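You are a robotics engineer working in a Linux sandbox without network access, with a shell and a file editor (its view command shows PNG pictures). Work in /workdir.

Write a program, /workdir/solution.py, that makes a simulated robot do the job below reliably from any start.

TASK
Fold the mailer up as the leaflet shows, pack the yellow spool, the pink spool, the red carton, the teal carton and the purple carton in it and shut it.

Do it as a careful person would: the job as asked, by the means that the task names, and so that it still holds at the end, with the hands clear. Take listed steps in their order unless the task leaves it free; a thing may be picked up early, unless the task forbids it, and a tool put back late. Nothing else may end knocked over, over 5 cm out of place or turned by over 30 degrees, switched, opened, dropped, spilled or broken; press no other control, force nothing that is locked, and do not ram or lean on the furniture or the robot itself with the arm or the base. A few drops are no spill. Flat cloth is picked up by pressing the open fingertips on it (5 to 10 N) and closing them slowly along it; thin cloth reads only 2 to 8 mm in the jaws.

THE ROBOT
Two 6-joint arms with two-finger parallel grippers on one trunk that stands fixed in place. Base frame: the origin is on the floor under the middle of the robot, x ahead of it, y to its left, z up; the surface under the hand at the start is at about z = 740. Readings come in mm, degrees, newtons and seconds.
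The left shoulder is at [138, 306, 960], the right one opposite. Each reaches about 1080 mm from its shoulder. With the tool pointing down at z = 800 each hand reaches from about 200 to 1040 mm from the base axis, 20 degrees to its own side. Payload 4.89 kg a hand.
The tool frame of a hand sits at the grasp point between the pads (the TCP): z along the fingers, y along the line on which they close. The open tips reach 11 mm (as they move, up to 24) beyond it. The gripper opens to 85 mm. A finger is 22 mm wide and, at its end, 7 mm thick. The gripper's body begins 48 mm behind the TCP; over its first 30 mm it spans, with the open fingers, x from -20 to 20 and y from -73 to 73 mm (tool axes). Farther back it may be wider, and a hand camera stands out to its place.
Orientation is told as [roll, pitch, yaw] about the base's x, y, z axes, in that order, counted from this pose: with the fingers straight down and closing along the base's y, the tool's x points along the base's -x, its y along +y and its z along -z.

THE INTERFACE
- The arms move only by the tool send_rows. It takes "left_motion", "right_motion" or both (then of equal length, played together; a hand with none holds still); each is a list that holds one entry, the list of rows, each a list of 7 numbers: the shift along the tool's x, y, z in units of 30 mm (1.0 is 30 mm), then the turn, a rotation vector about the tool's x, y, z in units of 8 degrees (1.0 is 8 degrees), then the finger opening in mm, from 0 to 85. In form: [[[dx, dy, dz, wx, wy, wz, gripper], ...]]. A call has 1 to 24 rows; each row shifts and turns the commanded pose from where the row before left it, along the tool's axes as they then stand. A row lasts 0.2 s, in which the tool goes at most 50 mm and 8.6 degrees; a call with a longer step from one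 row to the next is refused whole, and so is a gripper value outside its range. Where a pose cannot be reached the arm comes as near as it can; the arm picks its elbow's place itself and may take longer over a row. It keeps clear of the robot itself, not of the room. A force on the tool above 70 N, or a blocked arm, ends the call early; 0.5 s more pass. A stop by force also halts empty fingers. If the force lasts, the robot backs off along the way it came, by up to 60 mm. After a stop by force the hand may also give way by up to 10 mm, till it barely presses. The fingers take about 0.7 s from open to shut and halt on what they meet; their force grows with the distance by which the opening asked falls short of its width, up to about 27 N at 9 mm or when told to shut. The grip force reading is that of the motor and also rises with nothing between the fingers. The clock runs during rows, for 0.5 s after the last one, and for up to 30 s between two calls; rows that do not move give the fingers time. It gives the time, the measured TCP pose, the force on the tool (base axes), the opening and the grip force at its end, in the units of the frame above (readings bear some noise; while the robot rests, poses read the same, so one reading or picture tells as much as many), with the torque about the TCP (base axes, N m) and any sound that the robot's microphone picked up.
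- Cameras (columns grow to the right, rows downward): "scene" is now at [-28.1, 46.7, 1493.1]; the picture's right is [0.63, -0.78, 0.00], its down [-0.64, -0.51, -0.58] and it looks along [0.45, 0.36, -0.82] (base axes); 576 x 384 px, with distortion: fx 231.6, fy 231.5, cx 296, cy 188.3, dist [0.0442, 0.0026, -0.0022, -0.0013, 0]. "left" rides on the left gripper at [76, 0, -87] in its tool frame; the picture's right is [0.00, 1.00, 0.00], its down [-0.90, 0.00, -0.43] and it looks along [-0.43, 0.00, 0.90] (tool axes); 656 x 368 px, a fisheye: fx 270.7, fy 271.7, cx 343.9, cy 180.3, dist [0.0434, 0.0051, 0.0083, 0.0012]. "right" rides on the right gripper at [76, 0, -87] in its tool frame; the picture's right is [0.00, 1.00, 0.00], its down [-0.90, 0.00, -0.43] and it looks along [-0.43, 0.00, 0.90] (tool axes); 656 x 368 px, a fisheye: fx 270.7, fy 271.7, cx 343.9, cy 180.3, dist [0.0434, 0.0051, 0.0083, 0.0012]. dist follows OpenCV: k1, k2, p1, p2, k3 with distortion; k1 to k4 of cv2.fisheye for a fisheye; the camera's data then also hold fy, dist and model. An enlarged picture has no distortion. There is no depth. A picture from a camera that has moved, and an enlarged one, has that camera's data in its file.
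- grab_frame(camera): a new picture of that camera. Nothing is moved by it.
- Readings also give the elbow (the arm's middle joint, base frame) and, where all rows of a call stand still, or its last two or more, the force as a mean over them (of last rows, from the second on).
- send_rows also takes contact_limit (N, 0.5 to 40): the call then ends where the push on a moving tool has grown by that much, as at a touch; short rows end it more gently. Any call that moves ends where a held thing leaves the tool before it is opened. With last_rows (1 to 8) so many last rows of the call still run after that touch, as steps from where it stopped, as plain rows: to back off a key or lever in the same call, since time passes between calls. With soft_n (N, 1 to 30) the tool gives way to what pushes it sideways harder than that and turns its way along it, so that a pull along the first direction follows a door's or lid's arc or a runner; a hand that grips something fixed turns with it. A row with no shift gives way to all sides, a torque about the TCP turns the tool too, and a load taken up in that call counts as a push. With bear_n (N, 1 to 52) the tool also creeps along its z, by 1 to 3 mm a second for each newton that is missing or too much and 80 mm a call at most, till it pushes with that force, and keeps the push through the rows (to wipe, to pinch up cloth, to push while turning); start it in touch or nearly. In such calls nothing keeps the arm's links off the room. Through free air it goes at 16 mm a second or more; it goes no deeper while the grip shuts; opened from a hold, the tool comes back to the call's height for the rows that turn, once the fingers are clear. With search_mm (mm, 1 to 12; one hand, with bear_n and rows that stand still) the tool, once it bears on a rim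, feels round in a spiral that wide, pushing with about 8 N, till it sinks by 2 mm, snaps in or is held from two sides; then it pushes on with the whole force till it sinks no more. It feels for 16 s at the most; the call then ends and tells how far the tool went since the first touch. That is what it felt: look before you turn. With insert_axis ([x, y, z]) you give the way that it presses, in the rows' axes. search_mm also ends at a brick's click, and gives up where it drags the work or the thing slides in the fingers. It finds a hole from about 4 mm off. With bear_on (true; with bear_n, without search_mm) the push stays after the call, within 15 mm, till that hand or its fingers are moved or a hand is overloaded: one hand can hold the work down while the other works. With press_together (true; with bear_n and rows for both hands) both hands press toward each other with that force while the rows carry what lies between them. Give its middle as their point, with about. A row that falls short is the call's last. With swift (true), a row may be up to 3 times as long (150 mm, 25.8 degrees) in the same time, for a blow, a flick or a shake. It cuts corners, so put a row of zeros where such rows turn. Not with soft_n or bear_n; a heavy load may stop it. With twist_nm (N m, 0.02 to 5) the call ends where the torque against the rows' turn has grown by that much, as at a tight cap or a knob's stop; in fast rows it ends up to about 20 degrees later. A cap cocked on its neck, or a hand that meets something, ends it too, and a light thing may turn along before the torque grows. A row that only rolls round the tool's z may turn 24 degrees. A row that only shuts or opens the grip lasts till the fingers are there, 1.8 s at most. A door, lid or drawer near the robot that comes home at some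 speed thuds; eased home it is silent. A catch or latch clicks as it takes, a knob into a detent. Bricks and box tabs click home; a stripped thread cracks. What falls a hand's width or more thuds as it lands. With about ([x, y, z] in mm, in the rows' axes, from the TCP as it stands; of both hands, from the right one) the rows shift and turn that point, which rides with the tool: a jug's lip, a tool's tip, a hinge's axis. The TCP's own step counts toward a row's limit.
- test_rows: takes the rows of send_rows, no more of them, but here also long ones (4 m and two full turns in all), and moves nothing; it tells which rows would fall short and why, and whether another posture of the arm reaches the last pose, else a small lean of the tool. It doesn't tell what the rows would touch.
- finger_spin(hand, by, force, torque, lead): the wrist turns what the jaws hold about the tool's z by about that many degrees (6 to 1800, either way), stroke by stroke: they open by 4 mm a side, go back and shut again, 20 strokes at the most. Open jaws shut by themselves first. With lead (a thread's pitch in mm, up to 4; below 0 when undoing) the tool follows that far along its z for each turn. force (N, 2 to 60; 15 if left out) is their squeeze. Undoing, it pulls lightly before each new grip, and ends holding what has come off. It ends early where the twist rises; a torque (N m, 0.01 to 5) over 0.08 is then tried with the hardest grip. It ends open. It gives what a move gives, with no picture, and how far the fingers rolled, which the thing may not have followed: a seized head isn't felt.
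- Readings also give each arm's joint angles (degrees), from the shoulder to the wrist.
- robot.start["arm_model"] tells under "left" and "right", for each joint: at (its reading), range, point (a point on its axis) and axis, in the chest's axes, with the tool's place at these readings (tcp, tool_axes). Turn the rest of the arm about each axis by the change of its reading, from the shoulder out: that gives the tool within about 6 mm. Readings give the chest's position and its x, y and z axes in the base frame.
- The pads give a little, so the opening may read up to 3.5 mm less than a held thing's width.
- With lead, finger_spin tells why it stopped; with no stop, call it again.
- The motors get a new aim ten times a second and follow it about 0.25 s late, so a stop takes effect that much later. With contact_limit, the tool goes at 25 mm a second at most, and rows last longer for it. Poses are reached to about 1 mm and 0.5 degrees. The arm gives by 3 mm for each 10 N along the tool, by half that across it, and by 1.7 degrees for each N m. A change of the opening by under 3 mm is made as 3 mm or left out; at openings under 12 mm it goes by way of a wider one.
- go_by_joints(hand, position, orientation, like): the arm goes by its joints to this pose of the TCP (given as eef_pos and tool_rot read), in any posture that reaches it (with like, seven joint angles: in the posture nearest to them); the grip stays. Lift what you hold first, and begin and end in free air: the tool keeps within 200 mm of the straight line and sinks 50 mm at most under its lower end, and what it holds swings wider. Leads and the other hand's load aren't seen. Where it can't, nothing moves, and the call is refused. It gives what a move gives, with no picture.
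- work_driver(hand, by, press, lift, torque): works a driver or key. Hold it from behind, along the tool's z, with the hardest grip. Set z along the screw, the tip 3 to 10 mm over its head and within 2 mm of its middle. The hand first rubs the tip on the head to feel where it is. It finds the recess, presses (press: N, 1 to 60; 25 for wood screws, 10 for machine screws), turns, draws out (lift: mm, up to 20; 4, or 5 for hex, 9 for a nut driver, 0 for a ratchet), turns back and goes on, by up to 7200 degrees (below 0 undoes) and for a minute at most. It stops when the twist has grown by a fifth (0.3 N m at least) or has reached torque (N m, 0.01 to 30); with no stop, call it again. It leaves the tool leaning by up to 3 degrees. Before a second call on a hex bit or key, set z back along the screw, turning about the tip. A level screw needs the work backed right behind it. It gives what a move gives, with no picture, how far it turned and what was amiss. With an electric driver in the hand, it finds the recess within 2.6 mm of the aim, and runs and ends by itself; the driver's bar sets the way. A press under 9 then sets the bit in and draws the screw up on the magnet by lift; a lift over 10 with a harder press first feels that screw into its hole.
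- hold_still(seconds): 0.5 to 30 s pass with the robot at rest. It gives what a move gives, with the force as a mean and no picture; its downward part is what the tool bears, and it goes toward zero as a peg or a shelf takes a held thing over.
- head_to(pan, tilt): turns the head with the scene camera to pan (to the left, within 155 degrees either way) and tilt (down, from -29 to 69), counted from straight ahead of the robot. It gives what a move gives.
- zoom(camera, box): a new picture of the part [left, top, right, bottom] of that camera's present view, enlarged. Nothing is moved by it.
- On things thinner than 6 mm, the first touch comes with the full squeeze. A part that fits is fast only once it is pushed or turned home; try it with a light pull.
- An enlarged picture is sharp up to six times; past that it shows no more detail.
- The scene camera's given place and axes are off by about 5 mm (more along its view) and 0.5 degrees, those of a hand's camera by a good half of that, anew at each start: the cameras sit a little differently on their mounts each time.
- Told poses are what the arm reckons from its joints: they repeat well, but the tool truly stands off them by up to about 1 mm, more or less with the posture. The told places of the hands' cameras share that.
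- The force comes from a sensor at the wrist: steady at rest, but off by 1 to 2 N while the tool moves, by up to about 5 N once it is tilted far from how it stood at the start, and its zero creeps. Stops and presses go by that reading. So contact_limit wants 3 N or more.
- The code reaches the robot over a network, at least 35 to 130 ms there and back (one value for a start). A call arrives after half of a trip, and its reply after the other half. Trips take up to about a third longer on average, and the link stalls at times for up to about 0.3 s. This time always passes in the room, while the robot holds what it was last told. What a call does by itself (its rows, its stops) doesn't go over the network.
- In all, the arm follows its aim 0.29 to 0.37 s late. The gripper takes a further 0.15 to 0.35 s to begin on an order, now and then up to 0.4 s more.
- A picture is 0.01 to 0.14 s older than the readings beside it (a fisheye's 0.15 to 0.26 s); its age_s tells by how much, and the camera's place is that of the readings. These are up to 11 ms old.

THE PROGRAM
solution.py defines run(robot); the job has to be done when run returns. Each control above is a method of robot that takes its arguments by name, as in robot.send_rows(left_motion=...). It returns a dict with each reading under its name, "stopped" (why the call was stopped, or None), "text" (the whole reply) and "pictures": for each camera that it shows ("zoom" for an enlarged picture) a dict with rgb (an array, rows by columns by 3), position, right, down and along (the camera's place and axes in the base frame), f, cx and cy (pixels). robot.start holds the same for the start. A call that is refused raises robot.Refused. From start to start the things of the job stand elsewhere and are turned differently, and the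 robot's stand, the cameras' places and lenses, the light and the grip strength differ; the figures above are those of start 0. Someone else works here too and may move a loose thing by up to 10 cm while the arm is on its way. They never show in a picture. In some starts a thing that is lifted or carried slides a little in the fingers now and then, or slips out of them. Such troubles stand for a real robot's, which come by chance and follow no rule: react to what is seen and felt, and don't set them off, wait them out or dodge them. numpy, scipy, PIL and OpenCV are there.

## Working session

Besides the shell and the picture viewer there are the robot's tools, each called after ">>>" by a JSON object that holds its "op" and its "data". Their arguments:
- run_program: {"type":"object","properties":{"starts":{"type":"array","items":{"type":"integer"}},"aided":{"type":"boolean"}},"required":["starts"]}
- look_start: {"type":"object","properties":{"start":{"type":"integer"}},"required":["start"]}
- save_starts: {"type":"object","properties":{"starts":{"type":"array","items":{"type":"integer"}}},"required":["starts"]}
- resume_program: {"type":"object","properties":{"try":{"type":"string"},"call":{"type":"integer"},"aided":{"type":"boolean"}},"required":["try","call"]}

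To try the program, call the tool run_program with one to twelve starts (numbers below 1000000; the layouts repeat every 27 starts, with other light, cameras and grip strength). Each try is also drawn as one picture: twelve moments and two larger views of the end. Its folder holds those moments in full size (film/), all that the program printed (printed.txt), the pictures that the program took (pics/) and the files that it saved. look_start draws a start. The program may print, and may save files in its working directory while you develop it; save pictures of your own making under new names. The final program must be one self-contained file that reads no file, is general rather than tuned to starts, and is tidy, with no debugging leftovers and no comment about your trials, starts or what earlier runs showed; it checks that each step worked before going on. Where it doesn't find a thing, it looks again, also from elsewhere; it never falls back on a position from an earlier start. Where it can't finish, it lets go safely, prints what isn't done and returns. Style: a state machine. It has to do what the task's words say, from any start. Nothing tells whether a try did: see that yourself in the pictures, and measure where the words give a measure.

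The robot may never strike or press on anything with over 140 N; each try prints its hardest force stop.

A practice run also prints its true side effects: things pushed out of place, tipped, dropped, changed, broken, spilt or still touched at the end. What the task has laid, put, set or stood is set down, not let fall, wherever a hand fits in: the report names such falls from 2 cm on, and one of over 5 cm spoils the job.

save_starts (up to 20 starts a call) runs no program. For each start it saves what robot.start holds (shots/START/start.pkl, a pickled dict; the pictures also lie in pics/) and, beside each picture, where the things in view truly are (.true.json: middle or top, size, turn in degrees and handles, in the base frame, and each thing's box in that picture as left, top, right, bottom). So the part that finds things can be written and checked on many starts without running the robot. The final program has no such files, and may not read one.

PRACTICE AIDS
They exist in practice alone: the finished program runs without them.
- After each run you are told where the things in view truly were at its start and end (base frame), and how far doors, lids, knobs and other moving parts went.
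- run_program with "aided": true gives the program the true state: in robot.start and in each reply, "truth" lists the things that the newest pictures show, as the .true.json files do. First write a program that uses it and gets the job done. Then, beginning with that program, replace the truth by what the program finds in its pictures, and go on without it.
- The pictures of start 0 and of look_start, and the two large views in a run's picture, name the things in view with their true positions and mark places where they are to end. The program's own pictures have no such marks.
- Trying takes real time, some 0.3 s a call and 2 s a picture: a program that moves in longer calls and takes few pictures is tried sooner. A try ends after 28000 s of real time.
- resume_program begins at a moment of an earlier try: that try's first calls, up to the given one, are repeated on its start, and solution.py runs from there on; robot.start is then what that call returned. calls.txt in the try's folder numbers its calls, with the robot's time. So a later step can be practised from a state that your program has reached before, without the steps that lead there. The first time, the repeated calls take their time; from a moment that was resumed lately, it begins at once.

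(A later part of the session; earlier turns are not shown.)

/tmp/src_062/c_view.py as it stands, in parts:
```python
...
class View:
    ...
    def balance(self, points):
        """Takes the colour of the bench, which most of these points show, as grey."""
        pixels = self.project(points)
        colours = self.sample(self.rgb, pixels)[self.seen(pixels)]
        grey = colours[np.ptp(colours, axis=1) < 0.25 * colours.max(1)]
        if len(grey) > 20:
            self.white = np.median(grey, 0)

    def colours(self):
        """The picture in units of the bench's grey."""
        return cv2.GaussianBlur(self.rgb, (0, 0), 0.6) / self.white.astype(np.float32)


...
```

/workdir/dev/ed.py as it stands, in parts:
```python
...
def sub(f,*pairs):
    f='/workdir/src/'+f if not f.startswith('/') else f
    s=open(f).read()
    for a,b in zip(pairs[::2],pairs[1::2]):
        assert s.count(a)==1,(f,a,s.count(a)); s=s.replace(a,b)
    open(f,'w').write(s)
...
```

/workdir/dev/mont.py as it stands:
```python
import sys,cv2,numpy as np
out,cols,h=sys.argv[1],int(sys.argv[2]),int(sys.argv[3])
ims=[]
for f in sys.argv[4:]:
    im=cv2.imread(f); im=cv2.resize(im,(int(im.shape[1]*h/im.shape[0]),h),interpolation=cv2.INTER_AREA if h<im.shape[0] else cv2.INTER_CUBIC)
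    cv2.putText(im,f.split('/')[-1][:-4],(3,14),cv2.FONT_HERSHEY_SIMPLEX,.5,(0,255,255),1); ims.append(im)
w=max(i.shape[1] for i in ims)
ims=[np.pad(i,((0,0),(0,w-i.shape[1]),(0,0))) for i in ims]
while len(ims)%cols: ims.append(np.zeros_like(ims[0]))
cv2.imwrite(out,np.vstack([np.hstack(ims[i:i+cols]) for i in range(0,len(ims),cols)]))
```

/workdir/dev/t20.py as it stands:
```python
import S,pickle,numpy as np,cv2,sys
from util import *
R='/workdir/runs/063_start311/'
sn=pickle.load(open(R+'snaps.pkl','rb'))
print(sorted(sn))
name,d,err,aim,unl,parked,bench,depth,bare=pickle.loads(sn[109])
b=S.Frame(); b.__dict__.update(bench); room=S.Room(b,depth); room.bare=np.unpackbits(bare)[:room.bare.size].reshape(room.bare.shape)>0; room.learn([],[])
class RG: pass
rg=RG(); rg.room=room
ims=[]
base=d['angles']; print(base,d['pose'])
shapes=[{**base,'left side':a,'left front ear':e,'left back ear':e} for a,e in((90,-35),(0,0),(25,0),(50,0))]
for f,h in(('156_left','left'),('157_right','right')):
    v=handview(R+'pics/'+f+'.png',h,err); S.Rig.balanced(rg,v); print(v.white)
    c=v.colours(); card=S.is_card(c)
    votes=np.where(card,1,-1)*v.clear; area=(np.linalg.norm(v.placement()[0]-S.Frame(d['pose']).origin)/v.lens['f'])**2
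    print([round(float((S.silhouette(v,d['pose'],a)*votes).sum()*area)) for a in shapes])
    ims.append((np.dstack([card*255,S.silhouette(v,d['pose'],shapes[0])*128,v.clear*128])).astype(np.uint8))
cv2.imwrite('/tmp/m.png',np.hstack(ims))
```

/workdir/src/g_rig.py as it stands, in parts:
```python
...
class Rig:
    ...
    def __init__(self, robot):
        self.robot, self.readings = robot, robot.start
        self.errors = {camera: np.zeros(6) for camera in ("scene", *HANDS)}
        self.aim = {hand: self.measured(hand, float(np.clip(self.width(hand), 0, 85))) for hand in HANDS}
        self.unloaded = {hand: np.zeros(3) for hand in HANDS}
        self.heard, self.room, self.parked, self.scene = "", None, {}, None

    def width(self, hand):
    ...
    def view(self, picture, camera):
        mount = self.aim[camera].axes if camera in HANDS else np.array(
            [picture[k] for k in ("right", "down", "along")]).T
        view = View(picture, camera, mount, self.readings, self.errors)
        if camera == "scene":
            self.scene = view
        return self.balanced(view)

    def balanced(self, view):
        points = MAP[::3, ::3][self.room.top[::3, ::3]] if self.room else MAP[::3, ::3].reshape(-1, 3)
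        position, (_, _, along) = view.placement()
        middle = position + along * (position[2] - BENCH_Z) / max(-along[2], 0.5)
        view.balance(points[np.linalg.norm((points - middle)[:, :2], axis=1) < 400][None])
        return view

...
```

```bash
cd /workdir/dev && cat > p1.py <<'E'
from ed import *
sub('c_view.py','''        grey = colours[np.ptp(colours, axis=1) < 0.25 * colours.max(1)]
        if len(grey) > 20:
            self.white = np.median(grey, 0)
''','''        for spread in (0.38, 0.2):
            tints = colours / self.white
            grey = colours[np.ptp(tints, axis=1) < spread * tints.max(1)]
            if len(grey) > 20:
                self.white = np.median(grey, 0)
''')
sub('g_rig.py','''        view.balance(points[np.linalg.norm((points - middle)[:, :2], axis=1) < 400][None])
''','''        view.white = self.whites.get(view.camera, view.white)
        view.balance(points[np.linalg.norm((points - middle)[:, :2], axis=1) < 400][None])
        self.whites.setdefault(view.camera, view.white)
''','''        self.heard, self.room, self.parked, self.scene = "", None, {}, None
''','''        self.heard, self.room, self.scene = "", None, None
        self.parked, self.whites = {}, {}
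''')
E
python3 p1.py && ./cat >/dev/null; sed -i 's/rg.room=room/rg.room=room; rg.whites={}/' t20.py; python3 t20.py; ./lg 063 313 | grep -n "fallen\|FAILED\|take:\|^## \|fit " | sed -n '/pack_item/,$p' | cut -c1-260 | tail -100
```

```text
[21, 37, 52, 69, 85, 109, 135, 138, 158, 161, 181, 184, 222, 225, 263, 280, 283]
{'right side': 90, 'right front ear': -35, 'right back ear': -35} [464.47796321 -69.18181567 -80.33834547]
[136.55469 115.5      97.30859]
[50744, 42214, 42114, 44072]
[125.08984 117.25    104.375  ]
[45085, 43247, 43037, 42438]
441: 563 992.9 take:1798 r[48.1 -16.8 14.4] F[0.5 -0.4 0.1] w58.4 | bw=38 fw=89 iw=96 lbe=94 lfe=90 ls=89 rbe=95 rlw=90 rs=89 wt=83 
442:!! FAILED lay_flat the teal carton cannot be gripped
443:!! FAILED recover the teal carton cannot be gripped
444:!! FAILED arrange the teal carton cannot be gripped
447:## arrange call 565 t 998.2 cpu 145
448:## search_item teal carton call 567 t 998.2 cpu 145
449:## recover teal carton call 570 t 998.2 cpu 147
453: fallen teal carton [524.6 -36.1 759.9] 63 21 truth {'name': 'teal carton', 'centre': [527.0, -35.0, 760.0], 'size': [52.0, 36.0, 17.0], 'yaw': 63.0, 'tilt': 20, 'foot_top_z': [743.0, 777.0]}
454:## draw_clear teal carton call 576 t 1012.2 cpu 149
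463:## arrange call 587 t 1030.7 cpu 150
464:## search_item teal carton call 590 t 1030.7 cpu 151
465:## recover teal carton call 593 t 1030.7 cpu 152
470: fallen teal carton [527.5 -36.2 752.3] 60 0 truth {'name': 'teal carton', 'centre': [529.0, -36.0, 751.0], 'size': [52.0, 36.0, 17.0], 'yaw': 62.0, 'tilt': 0, 'foot_top_z': [743.0, 760.0]}
471:## put_aside teal carton call 600 t 1051.3 cpu 153
472:## pick teal carton call 600 t 1051.3 cpu 158
475: fit teal carton right [525.5 -36.2 60.] 0.63 [-3.5 -0.2]
477: fit teal carton right [525.5 -35.2 64.] 0.64 [-3.5 0.8]
478: 606 1068.4 take:1792 r[47.2 -15.2 27.4] F[0.8 -0.3 -0.1] w58.4 | bw=38 fw=89 iw=96 lbe=94 lfe=90 ls=89 rbe=95 rfe=90 rs=89 wt=83 
479: 607 1070.3 take:1794 r[47.1 -15.1 5.3] F[0.5 0.4 0.5] w58.4 | bw=38 fw=89 iw=96 lbe=94 lfe=90 ls=89 rbe=95 rfe=90 rs=89 wt=83 stopped in row 5 (right hand): the force on the tool changed by as muc 
480: 608 1072.1 take:1796 r[48.1 -14.8 4.6] F[0.3 -0.6 3.2] w36.3 | bw=38 fw=89 iw=96 lbe=94 lfe=90 ls=89 rbe=95 rfe=90 rs=89 wt=83 
481: 609 1073.0 take:1802 r[48.4 -14.9 16.] F[0.2 0.3 0.] w36.3 | bw=38 fw=89 iw=96 lbe=94 lfe=90 ls=89 rbe=95 rfe=90 rs=89 wt=83 
489:## arrange call 614 t 1084.4 cpu 161
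490:## slide call 616 t 1084.4 cpu 162
498:## arrange call 629 t 1103.5 cpu 164
499:## check_contents call 631 t 1103.5 cpu 164
501: fit purple carton right [623.2 -41.6 64.] 0.36 [-1.8 -0.6]
502: fit purple carton scene [623.2 -41.6 64.] 0.71 [-1.8 -0.6]
503: fit purple carton right [623.2 -41.6 64.] 0.36 [-1.8 -0.6]
504: fit red carton right [588. -22.7 64.] 0.71 [-3. -0.7]
505: fit red carton scene [589. -21.7 56.] 0.86 [-2. 0.3]
506: fit red carton right [588. -22.7 64.] 0.71 [-3. -0.7]
507:## pack_item call 635 t 1108.2 cpu 168
508:## pick teal carton call 635 t 1108.2 cpu 168
510: fit teal carton right [436. -179. 68.] 0.82 [-1. 0.]
512: fit teal carton right [436. -178. 68.] 0.82 [-1. 1.]
513: 640 1117.8 take:1792 r[204.3 -60.1 22.] F[0.8 1.4 0.] w73.9 | bw=38 fw=90 iw=98 lfe=90 rbe=95 rfe=90 rlw=90 rs=89 wt=81 
514: 641 1119.5 take:1794 r[204.2 -60.2 -1.9] F[0.6 0.5 0.3] w73.9 | bw=38 fw=90 iw=98 lfe=90 rbe=95 rfe=90 rlw=90 rs=89 wt=81 
515: 642 1121.9 take:1796 r[204.3 -60.1 -1.6] F[0.8 0.7 0.6] w52.1 | bw=38 fw=90 iw=98 lfe=90 rbe=95 rfe=90 rlw=90 rs=89 wt=81 
516: 643 1122.8 take:1802 r[204.4 -60.5 9.9] F[1.2 0.8 -0.4] w52.1 | bw=38 fw=90 iw=98 lfe=90 rbe=95 rfe=90 rlw=90 rs=89 wt=81 
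523: fit teal carton right [549.8 -6. 64.] 0.47 [0.8 -1.]
525:## pack_item call 651 t 1134.7 cpu 169
526:## pick yellow spool call 651 t 1134.7 cpu 169
529: fit yellow spool left [830. 325. 0.] 0.89 [1. -1.]
531: fit yellow spool left [830. 325. 0.] 0.87 [1. -1.]
532: 657 1146.8 take:1792 l[-420.1 73.8 23.5] F[0.2 -0. 0.3] w72.3 | bw=38 lbe=94 llw=92 ls=89 
533: 658 1148.4 take:1794 l[-420. 73.9 -0.8] F[0.1 -0. 0.4] w72.3 | bw=38 lbe=94 llw=92 ls=89 
534: 659 1150.7 take:1796 l[-419.9 74. -0.7] F[0.3 0. 0.5] w49.2 | bw=38 lbe=94 llw=92 ls=89 
535: 660 1151.5 take:1802 l[-420.2 74.1 11.7] F[-0.2 0.2 -0.7] w49.2 | bw=38 lbe=94 llw=92 ls=89 
541:!! FAILED pack_item dropped
544:## arrange call 665 t 1165.3 cpu 170
545:## search_item yellow spool call 667 t 1165.3 cpu 170
546:## recover yellow spool call 670 t 1165.3 cpu 171
551: fallen yellow spool [585.5 57.1 759.2] 93 26 truth {'name': 'yellow spool', 'centre': [585.0, 59.0, 751.0], 'size': [50.0, 50.0, 17.0], 'yaw': -81.0, 'tilt': 0, 'foot_top_z': [743.0, 760.0]}
552:## draw_clear yellow spool call 677 t 1180.2 cpu 173
561:## arrange call 688 t 1199.8 cpu 174
562:## search_item yellow spool call 691 t 1199.8 cpu 175
563:## recover yellow spool call 694 t 1199.8 cpu 175
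568: fallen yellow spool [601.9 38.7 752.4] 130 0 truth {'name': 'yellow spool', 'centre': [604.0, 39.0, 751.0], 'size': [50.0, 50.0, 17.0], 'yaw': -81.0, 'tilt': 0, 'foot_top_z': [743.0, 760.0]}
569:## check_contents call 701 t 1218.0 cpu 177
572: fit purple carton right [620.5 -35.4 68.] 0.35 [-2.5 0.6]
573: fit purple carton scene [621.5 -36.4 68.] 0.71 [-1.5 -0.4]
574: fit purple carton right [620.5 -35.4 68.] 0.33 [-2.5 0.6]
575: fit red carton right [585.9 -18.6 64.] 0.63 [-3.1 -1.6]
576: fit red carton scene [587.9 -17.6 60.] 0.82 [-1.1 -0.6]
577: fit red carton right [585.9 -18.6 64.] 0.63 [-3.1 -1.6]
578: fit teal carton right [544. -1.8 64.] 0.56 [-2. 0.2]
579: fit teal carton scene [550. -4.8 72.] 0.21 [4. -2.8]
580: fit teal carton right [544. -1.8 64.] 0.56 [-2. 0.2]
581: fit yellow spool right [602.1 39.6 0.] 0.0 [-1.9 0.6]
582: fit yellow spool scene [602.1 38.6 0.] 0.85 [-1.9 -0.4]
583: fit yellow spool right [602.1 39.6 0.] 0.0 [-1.9 0.6]
584:## pack_item call 706 t 1229.0 cpu 181
585:## pick pink spool call 706 t 1229.0 cpu 182
588: fit pink spool left [886. 235. 0.] 0.88 [0. -1.]
590: fit pink spool left [887. 236. 0.] 0.86 [1. 0.]
591: 712 1245.3 take:1792 l[-357.7 178.5 23.3] F[0.1 0.4 0.3] w72.3 | bw=38 lbe=94 llw=92 ls=89 
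592: 713 1247.0 take:1794 l[-357.7 178.6 -0.4] F[-0. 0.3 0.5] w72.3 | bw=38 lbe=94 llw=92 ls=89 
593: 714 1249.3 take:1796 l[-357.7 178.6 -0.3] F[-0.2 0.4 0.3] w50.2 | bw=38 lbe=94 llw=92 ls=89 
594: 715 1250.1 take:1802 l[-357.8 178.6 10.8] F[0.2 0.2 -0.2] w50.2 | bw=38 lbe=94 llw=92 ls=89 
600:!! FAILED pack_item dropped
603:## arrange call 720 t 1264.3 cpu 182
604:## search_item pink spool call 722 t 1264.3 cpu 182
605:## recover pink spool call 725 t 1264.3 cpu 183
611: fallen pink spool [582.5 -95.9 761.5] 61 36 truth {'name': 'pink spool', 'centre': [586.0, -100.0, 751.0], 'size': [50.0, 50.0, 17.0], 'yaw': 21.0, 'tilt': 0, 'foot_top_z': [743.0, 760.0]}
612:## lay_flat pink spool left call 733 t 1286.7 cpu 184
615: 736 1299.7 take:1792 l[70.5 36.9 61.1] F[0.2 -0.1 0.7] w61.1 | bw=38 fw=90 iw=98 lbe=94 rbe=89 rlw=90 rs=89 wt=81 
616: 737 1301.5 take:1794 l[70.7 37.6 43.9] F[0.1 0.2 2.] w61.1 | bw=38 fw=90 iw=98 lbe=94 rbe=89 rlw=90 rs=89 wt=81 stopped in row 6 (left hand): the force on the tool changed by as much 
617:!! FAILED lay_flat the pink spool cannot be gripped
618:!! FAILED recover the pink spool cannot be gripped
619:!! FAILED arrange the pink spool cannot be gripped
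622:## arrange call 739 t 1306.5 cpu 187
623:## search_item pink spool call 741 t 1306.5 cpu 188
624:## recover pink spool call 744 t 1306.5 cpu 188
630: fallen pink spool [582. -95.7 761.3] 26 35 truth {'name': 'pink spool', 'centre': [586.0, -100.0, 751.0], 'size': [50.0, 50.0, 17.0], 'yaw': 21.0, 'tilt': 0, 'foot_top_z': [743.0, 760.0]}
631:## lay_flat pink spool left call 752 t 1328.3 cpu 190
634: 755 1342.5 take:1792 l[68.5 37. 58.4] F[0.1 0.4 0.] w61.1 | bw=38 fw=90 iw=98 lbe=94 rbe=89 rlw=90 rs=89 wt=81 
635: 756 1344.2 take:1794 l[68.5 37.5 44.9] F[0.3 0.9 1.7] w61.1 | bw=38 fw=90 iw=98 lbe=94 rbe=89 rlw=90 rs=89 wt=81 stopped in row 6 (left hand): the force on the tool changed by as much 
636:!! FAILED lay_flat the pink spool cannot be gripped
637:!! FAILED recover the pink spool cannot be gripped
638:!! FAILED arrange the pink spool cannot be gripped
```

```bash
cd /workdir && sed -n 130,257p src/e_find.py; sed -n 296,315p src/i_job.py; dev/lg 063 313 725 738 230 | head -30; ls runs/063_start313/pics | grep png | tail -28 | tr '\n' ' '
```

```text
    top, evidence = vec(*near[:2], BENCH_Z + ITEM_HEIGHT), []
    solid = np.concatenate([item_outline(name, 0) + Z * ITEM_HEIGHT * half for half in (-0.5, 0.5)])
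    for view in views:
        score, side_score, _, _ = item_evidence(view, name, top, in_box)
        evidence.append((view.placement()[0] - top, cv2.GaussianBlur(0.4 * score + 0.6 * side_score, (0, 0), 1)))

    def placed(x, y, lowest, yaw, roll=0, pitch=0):
        axes = spin((roll, pitch, 0), 1) @ spin(Z, yaw)
        return vec(x, y, lowest - (solid @ axes[2]).min() - ITEM_HEIGHT), axes

    def cost(values):
        middle, axes = placed(*values)
        corners, total = middle + solid @ axes.T, 0
        for eye, score in evidence:
            cast = (eye + (corners - eye) * eye[2] / (eye[2] - corners[:, 2:]))[:, :2].astype(np.float32)
            total -= (stamp([cv2.convexHull(cast)[:, 0]], 1, len(score) // 2) * score).sum()
        return total

    fits = []
    for yaw, (lowest, tilts, favour) in itertools.product((0, 90), ((4, [], 1.03), (45, [(-95, 95)] * 2, 1))):
        fit = optimize.differential_evolution(cost, [(-40, 40), (-40, 40), (0, lowest), (yaw - 55, yaw + 55), *tilts],
                                              popsize=10, maxiter=150, tol=0.003, polish=False, seed=0)
        fits.append((fit.fun * favour, placed(*fit.x)))
    middle, axes = min(fits, key=first)[1]
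    return top + middle, axes


def find_item(view, name, allowed):
    """The best match for a thing among the map's allowed cells: its pose and how well it fits."""
    pixels = view.project(MAP + Z * ITEM_HEIGHT)
    own = has_hue(view.sample(view.colours(), pixels), name, 0.08) & view.seen(pixels) & allowed
    amount = cv2.blur(own.astype(np.float32), (13, 13))
    fits = [(None, 0.0)]
    for _ in range(4):
        index = np.unravel_index(amount.argmax(), amount.shape)
        if amount[index] < 0.04:
            break
        fits.append(fit_item(view, name, MAP[index]))
        cv2.circle(amount, (int(index[1]), int(index[0])), 14, 0, -1)
    return max(fits, key=second)


def edge_strength(view, brightness, lines, normal):
    """The typical rise in brightness across each line of points, toward the normal."""
    near, far = view.project(lines - normal * 4), view.project(lines + normal * 4)
    seen = view.seen(near) & view.seen(far)
    rise = np.clip(view.sample(brightness, far) - view.sample(brightness, near), -0.3, 0.3)
    return (rise * seen).sum(-1) / (seen.sum(-1) + 0.3 * seen.shape[-1])


def find_bench(view, pose):
    """A frame at the bench's front right corner (x to the right, y to the wall), and the bench's depth."""
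    middle = Frame(pose).point((0, 60, 0))
    brightness = np.log(view.colours()[..., 2] + np.float32(0.1))

    def strongest(yaw, across, along, turned=False):
        axes = spin(Z, yaw)[:, [1, 0, 2] if turned else [0, 1, 2]]
        rises = edge_strength(view, brightness, middle + grid(along, across) @ axes.T, axes[:, 1])
        return rises.max(), across[rises.argmax()]

    lengthwise, outward = np.arange(-250, 350, 8), np.arange(120, 560, 2)
    yaw = max(np.arange(-170, -10, 1.0), key=lambda a: strongest(a, outward, lengthwise)[0])
    yaw = max(yaw + np.arange(-1, 1.1, 0.25), key=lambda a: strongest(a, outward, lengthwise)[0])
    back = strongest(yaw, outward, lengthwise)[1]
    right = strongest(yaw, np.arange(200, 700, 2), np.arange(back - 550, back - 20, 5), turned=True)[1]
    front = strongest(yaw, np.arange(back - 900, back - 450, 2), np.arange(right - 600, right, 5))[1]
    return Frame((*(middle + spin(Z, yaw) @ (right, front, 0))[:2], yaw)), back - front


def map_mask(shapes):
    """The map's cells inside these outlines."""
    mask = np.zeros(MAP.shape[:2], np.uint8)
    for outline in shapes:
        cells = (outline[:, :2] - MAP[0, 0, :2]) / MAP_CELL
        cv2.fillPoly(mask, [np.round(cells * 8).astype(np.int32)], 1, shift=3)
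    return mask > 0


def distance_map(mask):
    """Each cell's distance from the nearest cell of the mask."""
    return ndimage.distance_transform_edt(~mask) * MAP_CELL if mask.any() else np.full(mask.shape, 1e3)


def on_map(values, points):
    cells = np.round((points[..., :2] - MAP[0, 0, :2]) / MAP_CELL).astype(int)
    return values[np.clip(cells[..., 1], 0, MAP.shape[0] - 1), np.clip(cells[..., 0], 0, MAP.shape[1] - 1)]


def footprint(name, pose):
    return vec(*pose[:2], BENCH_Z) + item_outline(name, pose[2])


class Room:
    """The bench, the wall behind it and whatever stands on it that is no part of the job."""

    def __init__(self, bench, depth):
        self.bench, self.depth = bench, depth
        self.top = self.inset(MAP) > 0
        self.bare = np.zeros(MAP.shape[:2], bool)
        self.tall = self.low = np.full(MAP.shape[:2], 1e3)

    def inset(self, points):
        """How far points lie inside the bench's edges."""
        x, y, _ = np.moveaxis(self.bench.local(points), -1, 0)
        return np.minimum(np.minimum(-x, y), self.depth - y)

    def learn(self, views, known):
        """Whatever is not known and no picture shows as bare bench is an obstacle; the large ones count as tall."""
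        self.bare |= distance_map(map_mask(known)) < 22
        for view in views:
            pixels = view.project(MAP)
            colours = view.sample(view.colours(), pixels)
            light = colours.max(-1)
            self.bare |= view.seen(pixels) & (np.ptp(colours, axis=-1) < 0.14 * light) & (abs(light - 0.85) < 0.4)
        taken = ndimage.binary_opening(~self.bare & (self.inset(MAP) > 16), iterations=1)
        labels, count = ndimage.label(ndimage.binary_closing(taken, iterations=2))
        areas = np.bincount(labels.ravel(), minlength=count + 1) * MAP_CELL ** 2
        self.tall = distance_map(ndimage.binary_fill_holes((labels > 0) & (areas[labels] > 9000)))
        self.low = np.minimum(self.tall, distance_map((labels > 0) & (areas[labels] > 250)))

    def clearance(self, balls):
        """The least distance of an arm's spheres from the wall, the obstacles and the robot's trunk."""
        centres, height = balls[..., :3], balls[..., 2] - BENCH_Z
        distances = (self.depth - 25 - self.bench.local(centres)[..., 1],
                     np.hypot(on_map(self.tall, centres), np.maximum(height - 270, 0)),
                     np.hypot(on_map(self.low, centres), np.maximum(height - 35, 0)),
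                     np.hypot(np.maximum(centres[..., 0] - 150, 0), np.maximum(height - 65, 0)))
        return (np.min(distances, 0) - balls[..., 3])[..., :-7].min(-1)
                    for hand, width, lean, turn in itertools.product(hands, widths, leans, range(0, 360, 15))
                    if "spool" in name or (turn + 90 * (width == ITEMS[name][0])) % 180 == 0), key=first)

    def fallen_grip(self, name, middle, axes):
        """The best grip on a thing that stands or leans: merit, hand, pose, width, and the lean that lays it down."""
        things, options = self.things(without=name), []
        closings = [(axes[:, 0], ITEMS[name][0]), (axes[:, 1], ITEMS[name][1])]
        if "spool" in name:
            closings = [(axes @ heading(angle), ITEMS[name][0]) for angle in range(0, 180, 20)]
        for (line, width), hand, sign, lean in itertools.product(
                closings + [(axes[:, 2], ITEM_HEIGHT)], HANDS, (1, -1), (0, -20, 20)):
            if abs(line[2]) < 0.55:
                down = spin(line, lean) @ (line * line[2] - Z) / math.sqrt(1 - line[2] ** 2)
                turn = np.stack([np.cross(sign * line, down), sign * line, down], 1)
                levelling = (azimuth(-(axes[:, 2] @ turn)[[2, 0]]) + 102) % 180 - 102
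                final = 0 if width == ITEM_HEIGHT else np.clip(levelling, -50, 25)
                tilt_left = 100 if width == ITEM_HEIGHT else abs(levelling - final)
                ease, *grip = self.grip_option(hand, middle + Z * 2, turn, width, things)
                options.append((min(ease, 8) - tilt_left / 8 - 15 * abs(line[2]) - 4 * (width > 70), *grip, final))
        return max(options, key=first, default=[-math.inf] * 5)
 726 1271.1 park:1589 l[-220.3 -379.8 292.4] F[0.5 0. 0.] w0.0 | 
 727 1276.5 look_over:1711 r[69.8 76.2 110.4] F[1.1 -0.2 -1.] w85.1 | bw=38 lbe=94 llw=92 lf=50 rbe=89 rlw=90 rs=89 wt=81 
 728 1277.6 look_over:1711 r[69.9 76.2 110.5] F[0.6 -0.5 -0.6] w85.1 | bw=38 lbe=94 llw=92 lf=50 rbe=89 rlw=90 rs=89 wt=81 
 730 1283.0 look_over:1711 r[97.5 12.9 109.5] F[-0.2 0.5 0.5] w85.1 | bw=38 fw=90 iw=98 rbe=89 rfe=90 rlw=90 rs=89 wt=81 
 732 1286.7 look_over:1711 r[50.8 9.1 109.3] F[0.3 -0.6 0.3] w85.1 | bw=38 fw=90 iw=98 lbe=94 rbe=89 rlw=90 rs=89 wt=81 
 fallen pink spool [582.5 -95.9 761.5] 61 36 truth {'name': 'pink spool', 'centre': [586.0, -100.0, 751.0], 'size': [50.0, 50.0, 17.0], 'yaw': 21.0, 'tilt': 0, 'foot_top_z': [743.0, 760.0]}
## lay_flat pink spool left call 733 t 1286.7 cpu 184
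 734 1294.4 park:1589 r[436.7 -87.5 290.] F[-0.6 0.2 -0.6] w0.0 | 
 735 1298.9 lay_flat:1935 l[70.3 36.4 95.6] F[-0.3 -0. -0.2] w61.1 | bw=38 fw=90 iw=98 lbe=94 rbe=89 rlw=90 rs=89 wt=81 
 736 1299.7 take:1792 l[70.5 36.9 61.1] F[0.2 -0.1 0.7] w61.1 | bw=38 fw=90 iw=98 lbe=94 rbe=89 rlw=90 rs=89 wt=81 
 737 1301.5 take:1794 l[70.7 37.6 43.9] F[0.1 0.2 2.] w61.1 | bw=38 fw=90 iw=98 lbe=94 rbe=89 rlw=90 rs=89 wt=81 stopped in row 6 (left hand): the force on the tool changed by as much 
!! FAILED lay_flat the pink spool cannot be gripped
!! FAILED recover the pink spool cannot be gripped
!! FAILED arrange the pink spool cannot be gripped
 738 1304.4 let_go:1600 l[70.6 36.9 99.9] F[0.1 0. -0.3] w83.2 | bw=38 fw=90 iw=98 lbe=94 rbe=89 rlw=90 rs=89 wt=81 
737_right.png 738_scene.png 739_left.png 740_right.png 743_left.png 745_left.png 747_left.png 750_right.png 751_zoom.png 752_right.png 755_left.png 757_left.png 768_zoom.png 769_left.png 770_scene.png 771_left.png 772_right.png 776_right.png 778_right.png 780_right.png 787_zoom.png 788_left.png 789_scene.png 790_left.png 791_right.png 795_right.png 797_right.png 799_right.png 
```

```bash
cd /workdir && sed -n 62,131p src/e_find.py; P=runs/063_start313/pics; python3 dev/mont.py /tmp/m.png 3 368 $P/776_right.png $P/778_right.png $P/780_right.png $P/743_left.png $P/745_left.png $P/747_left.png
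```

```text
def item_outline(name, yaw):
    length, width, _ = ITEMS[name]
    if length == width:
        return np.array([heading(a) * length / 2 for a in range(0, 360, 20)])
    corners = vec([1, 1, 0], [-1, 1, 0], [-1, -1, 0], [1, -1, 0]) * (length / 2, width / 2, 0) @ spin(Z, yaw).T
    return np.concatenate(np.linspace(corners, np.roll(corners, -1, 0), 4, endpoint=False, axis=1))


def has_hue(colours, name, tint=0.11):
    hue, saturation, value = np.moveaxis(cv2.cvtColor(colours, cv2.COLOR_RGB2HSV), -1, 0)
    low, high = ITEMS[name][2]
    return ((hue - low) % 360 < high - low) & (saturation > 0.12) & (saturation * value > tint)


def filled_out(mask):
    """The convex hulls of a mask's larger parts, which take in the labels on a thing."""
    hulls = np.zeros(mask.shape, np.uint8)
    joined = ndimage.binary_closing(ndimage.binary_opening(mask, np.ones((3, 3))), np.ones((3, 3)), iterations=8)
    for contour in cv2.findContours(joined.astype(np.uint8), cv2.RETR_EXTERNAL, cv2.CHAIN_APPROX_SIMPLE)[0]:
        if cv2.contourArea(contour) > 150:
            cv2.fillConvexPoly(hulls, cv2.convexHull(contour), 1)
    return hulls > 0


def item_evidence(view, name, top, in_box):
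    """A level square around a point, in cells of 1 mm: how much each cell looks like a thing's top and like its side.

    Also gives the cells that look like any part of the thing, and those that have at least a trace of its colour.
    """
    pixels = view.project(top + SQUARE)
    colours, seen = view.sample(view.colours(), pixels), view.seen(pixels)
    own = has_hue(colours, name)
    others = np.any([filled_out(has_hue(colours, other)) for other in ITEMS if other != name], 0)
    light = colours.max(-1)
    ground = np.maximum(ndimage.grey_opening(light, (55, 55)), np.percentile(np.where(seen, light, 1), 55))
    pale = (light > (1.15 if in_box else 1.22 * ground + 0.05)) & ~is_card(colours) & ~others
    score = np.select([own, filled_out(own & seen), pale], [1, 0.8, 0.6], -0.8) * seen
    side_score = np.where(others | is_card(colours), np.maximum(score, 0), score)
    return score, side_score, (own | pale) & seen, has_hue(colours, name, 0.08) & seen


def fit_item(view, name, near, floor=0.0):
    """Fits the silhouette of a thing that lies flat to the picture. Returns its pose and how well it fits, up to 1."""
    top = vec(*near[:2], BENCH_Z + floor + ITEM_HEIGHT)
    score, side_score, alike, tinted = item_evidence(view, name, top, floor > 0)
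    eye = view.placement()[0] - top
    shrink = eye[2] / (eye[2] + ITEM_HEIGHT)
    best = None
    for yaw in range(0, 180, 180 if ITEMS[name][0] == ITEMS[name][1] else 4):
        outline = item_outline(name, yaw)
        both = np.concatenate([outline, eye + (outline - eye) * shrink])[:, :2].astype(np.float32)
        kernel = stamp([cv2.convexHull(both)[:, 0]], 1, 68)
        whole, face = (cv2.GaussianBlur(shape, (0, 0), 2) for shape in (kernel, stamp([outline], 1, 68)))
        total, index = best_place(correlate(score, face) + correlate(side_score, whole - face))
        if best is None or total > best[0]:
            best = total, index, yaw, kernel
    total, index, yaw, kernel = best
    impulse = np.zeros(score.shape, np.float32)
    impulse[index] = 1
    inside = correlate(impulse, kernel[::-1, ::-1].copy()) > 0.5
    around = ndimage.binary_dilation(inside, iterations=12) & ~ndimage.binary_dilation(inside, iterations=4)
    quality = (total / kernel.sum() - alike[around].mean()) * min(1, tinted[inside].mean() / 0.15)
    return vec(*(top + SQUARE[index])[:2], yaw), quality


def fit_fallen(views, name, near, in_box):
    """Fits a thing that may stand or lean to pictures from different sides. Returns its middle and its axes."""
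    top, evidence = vec(*near[:2], BENCH_Z + ITEM_HEIGHT), []
    solid = np.concatenate([item_outline(name, 0) + Z * ITEM_HEIGHT * half for half in (-0.5, 0.5)])
```

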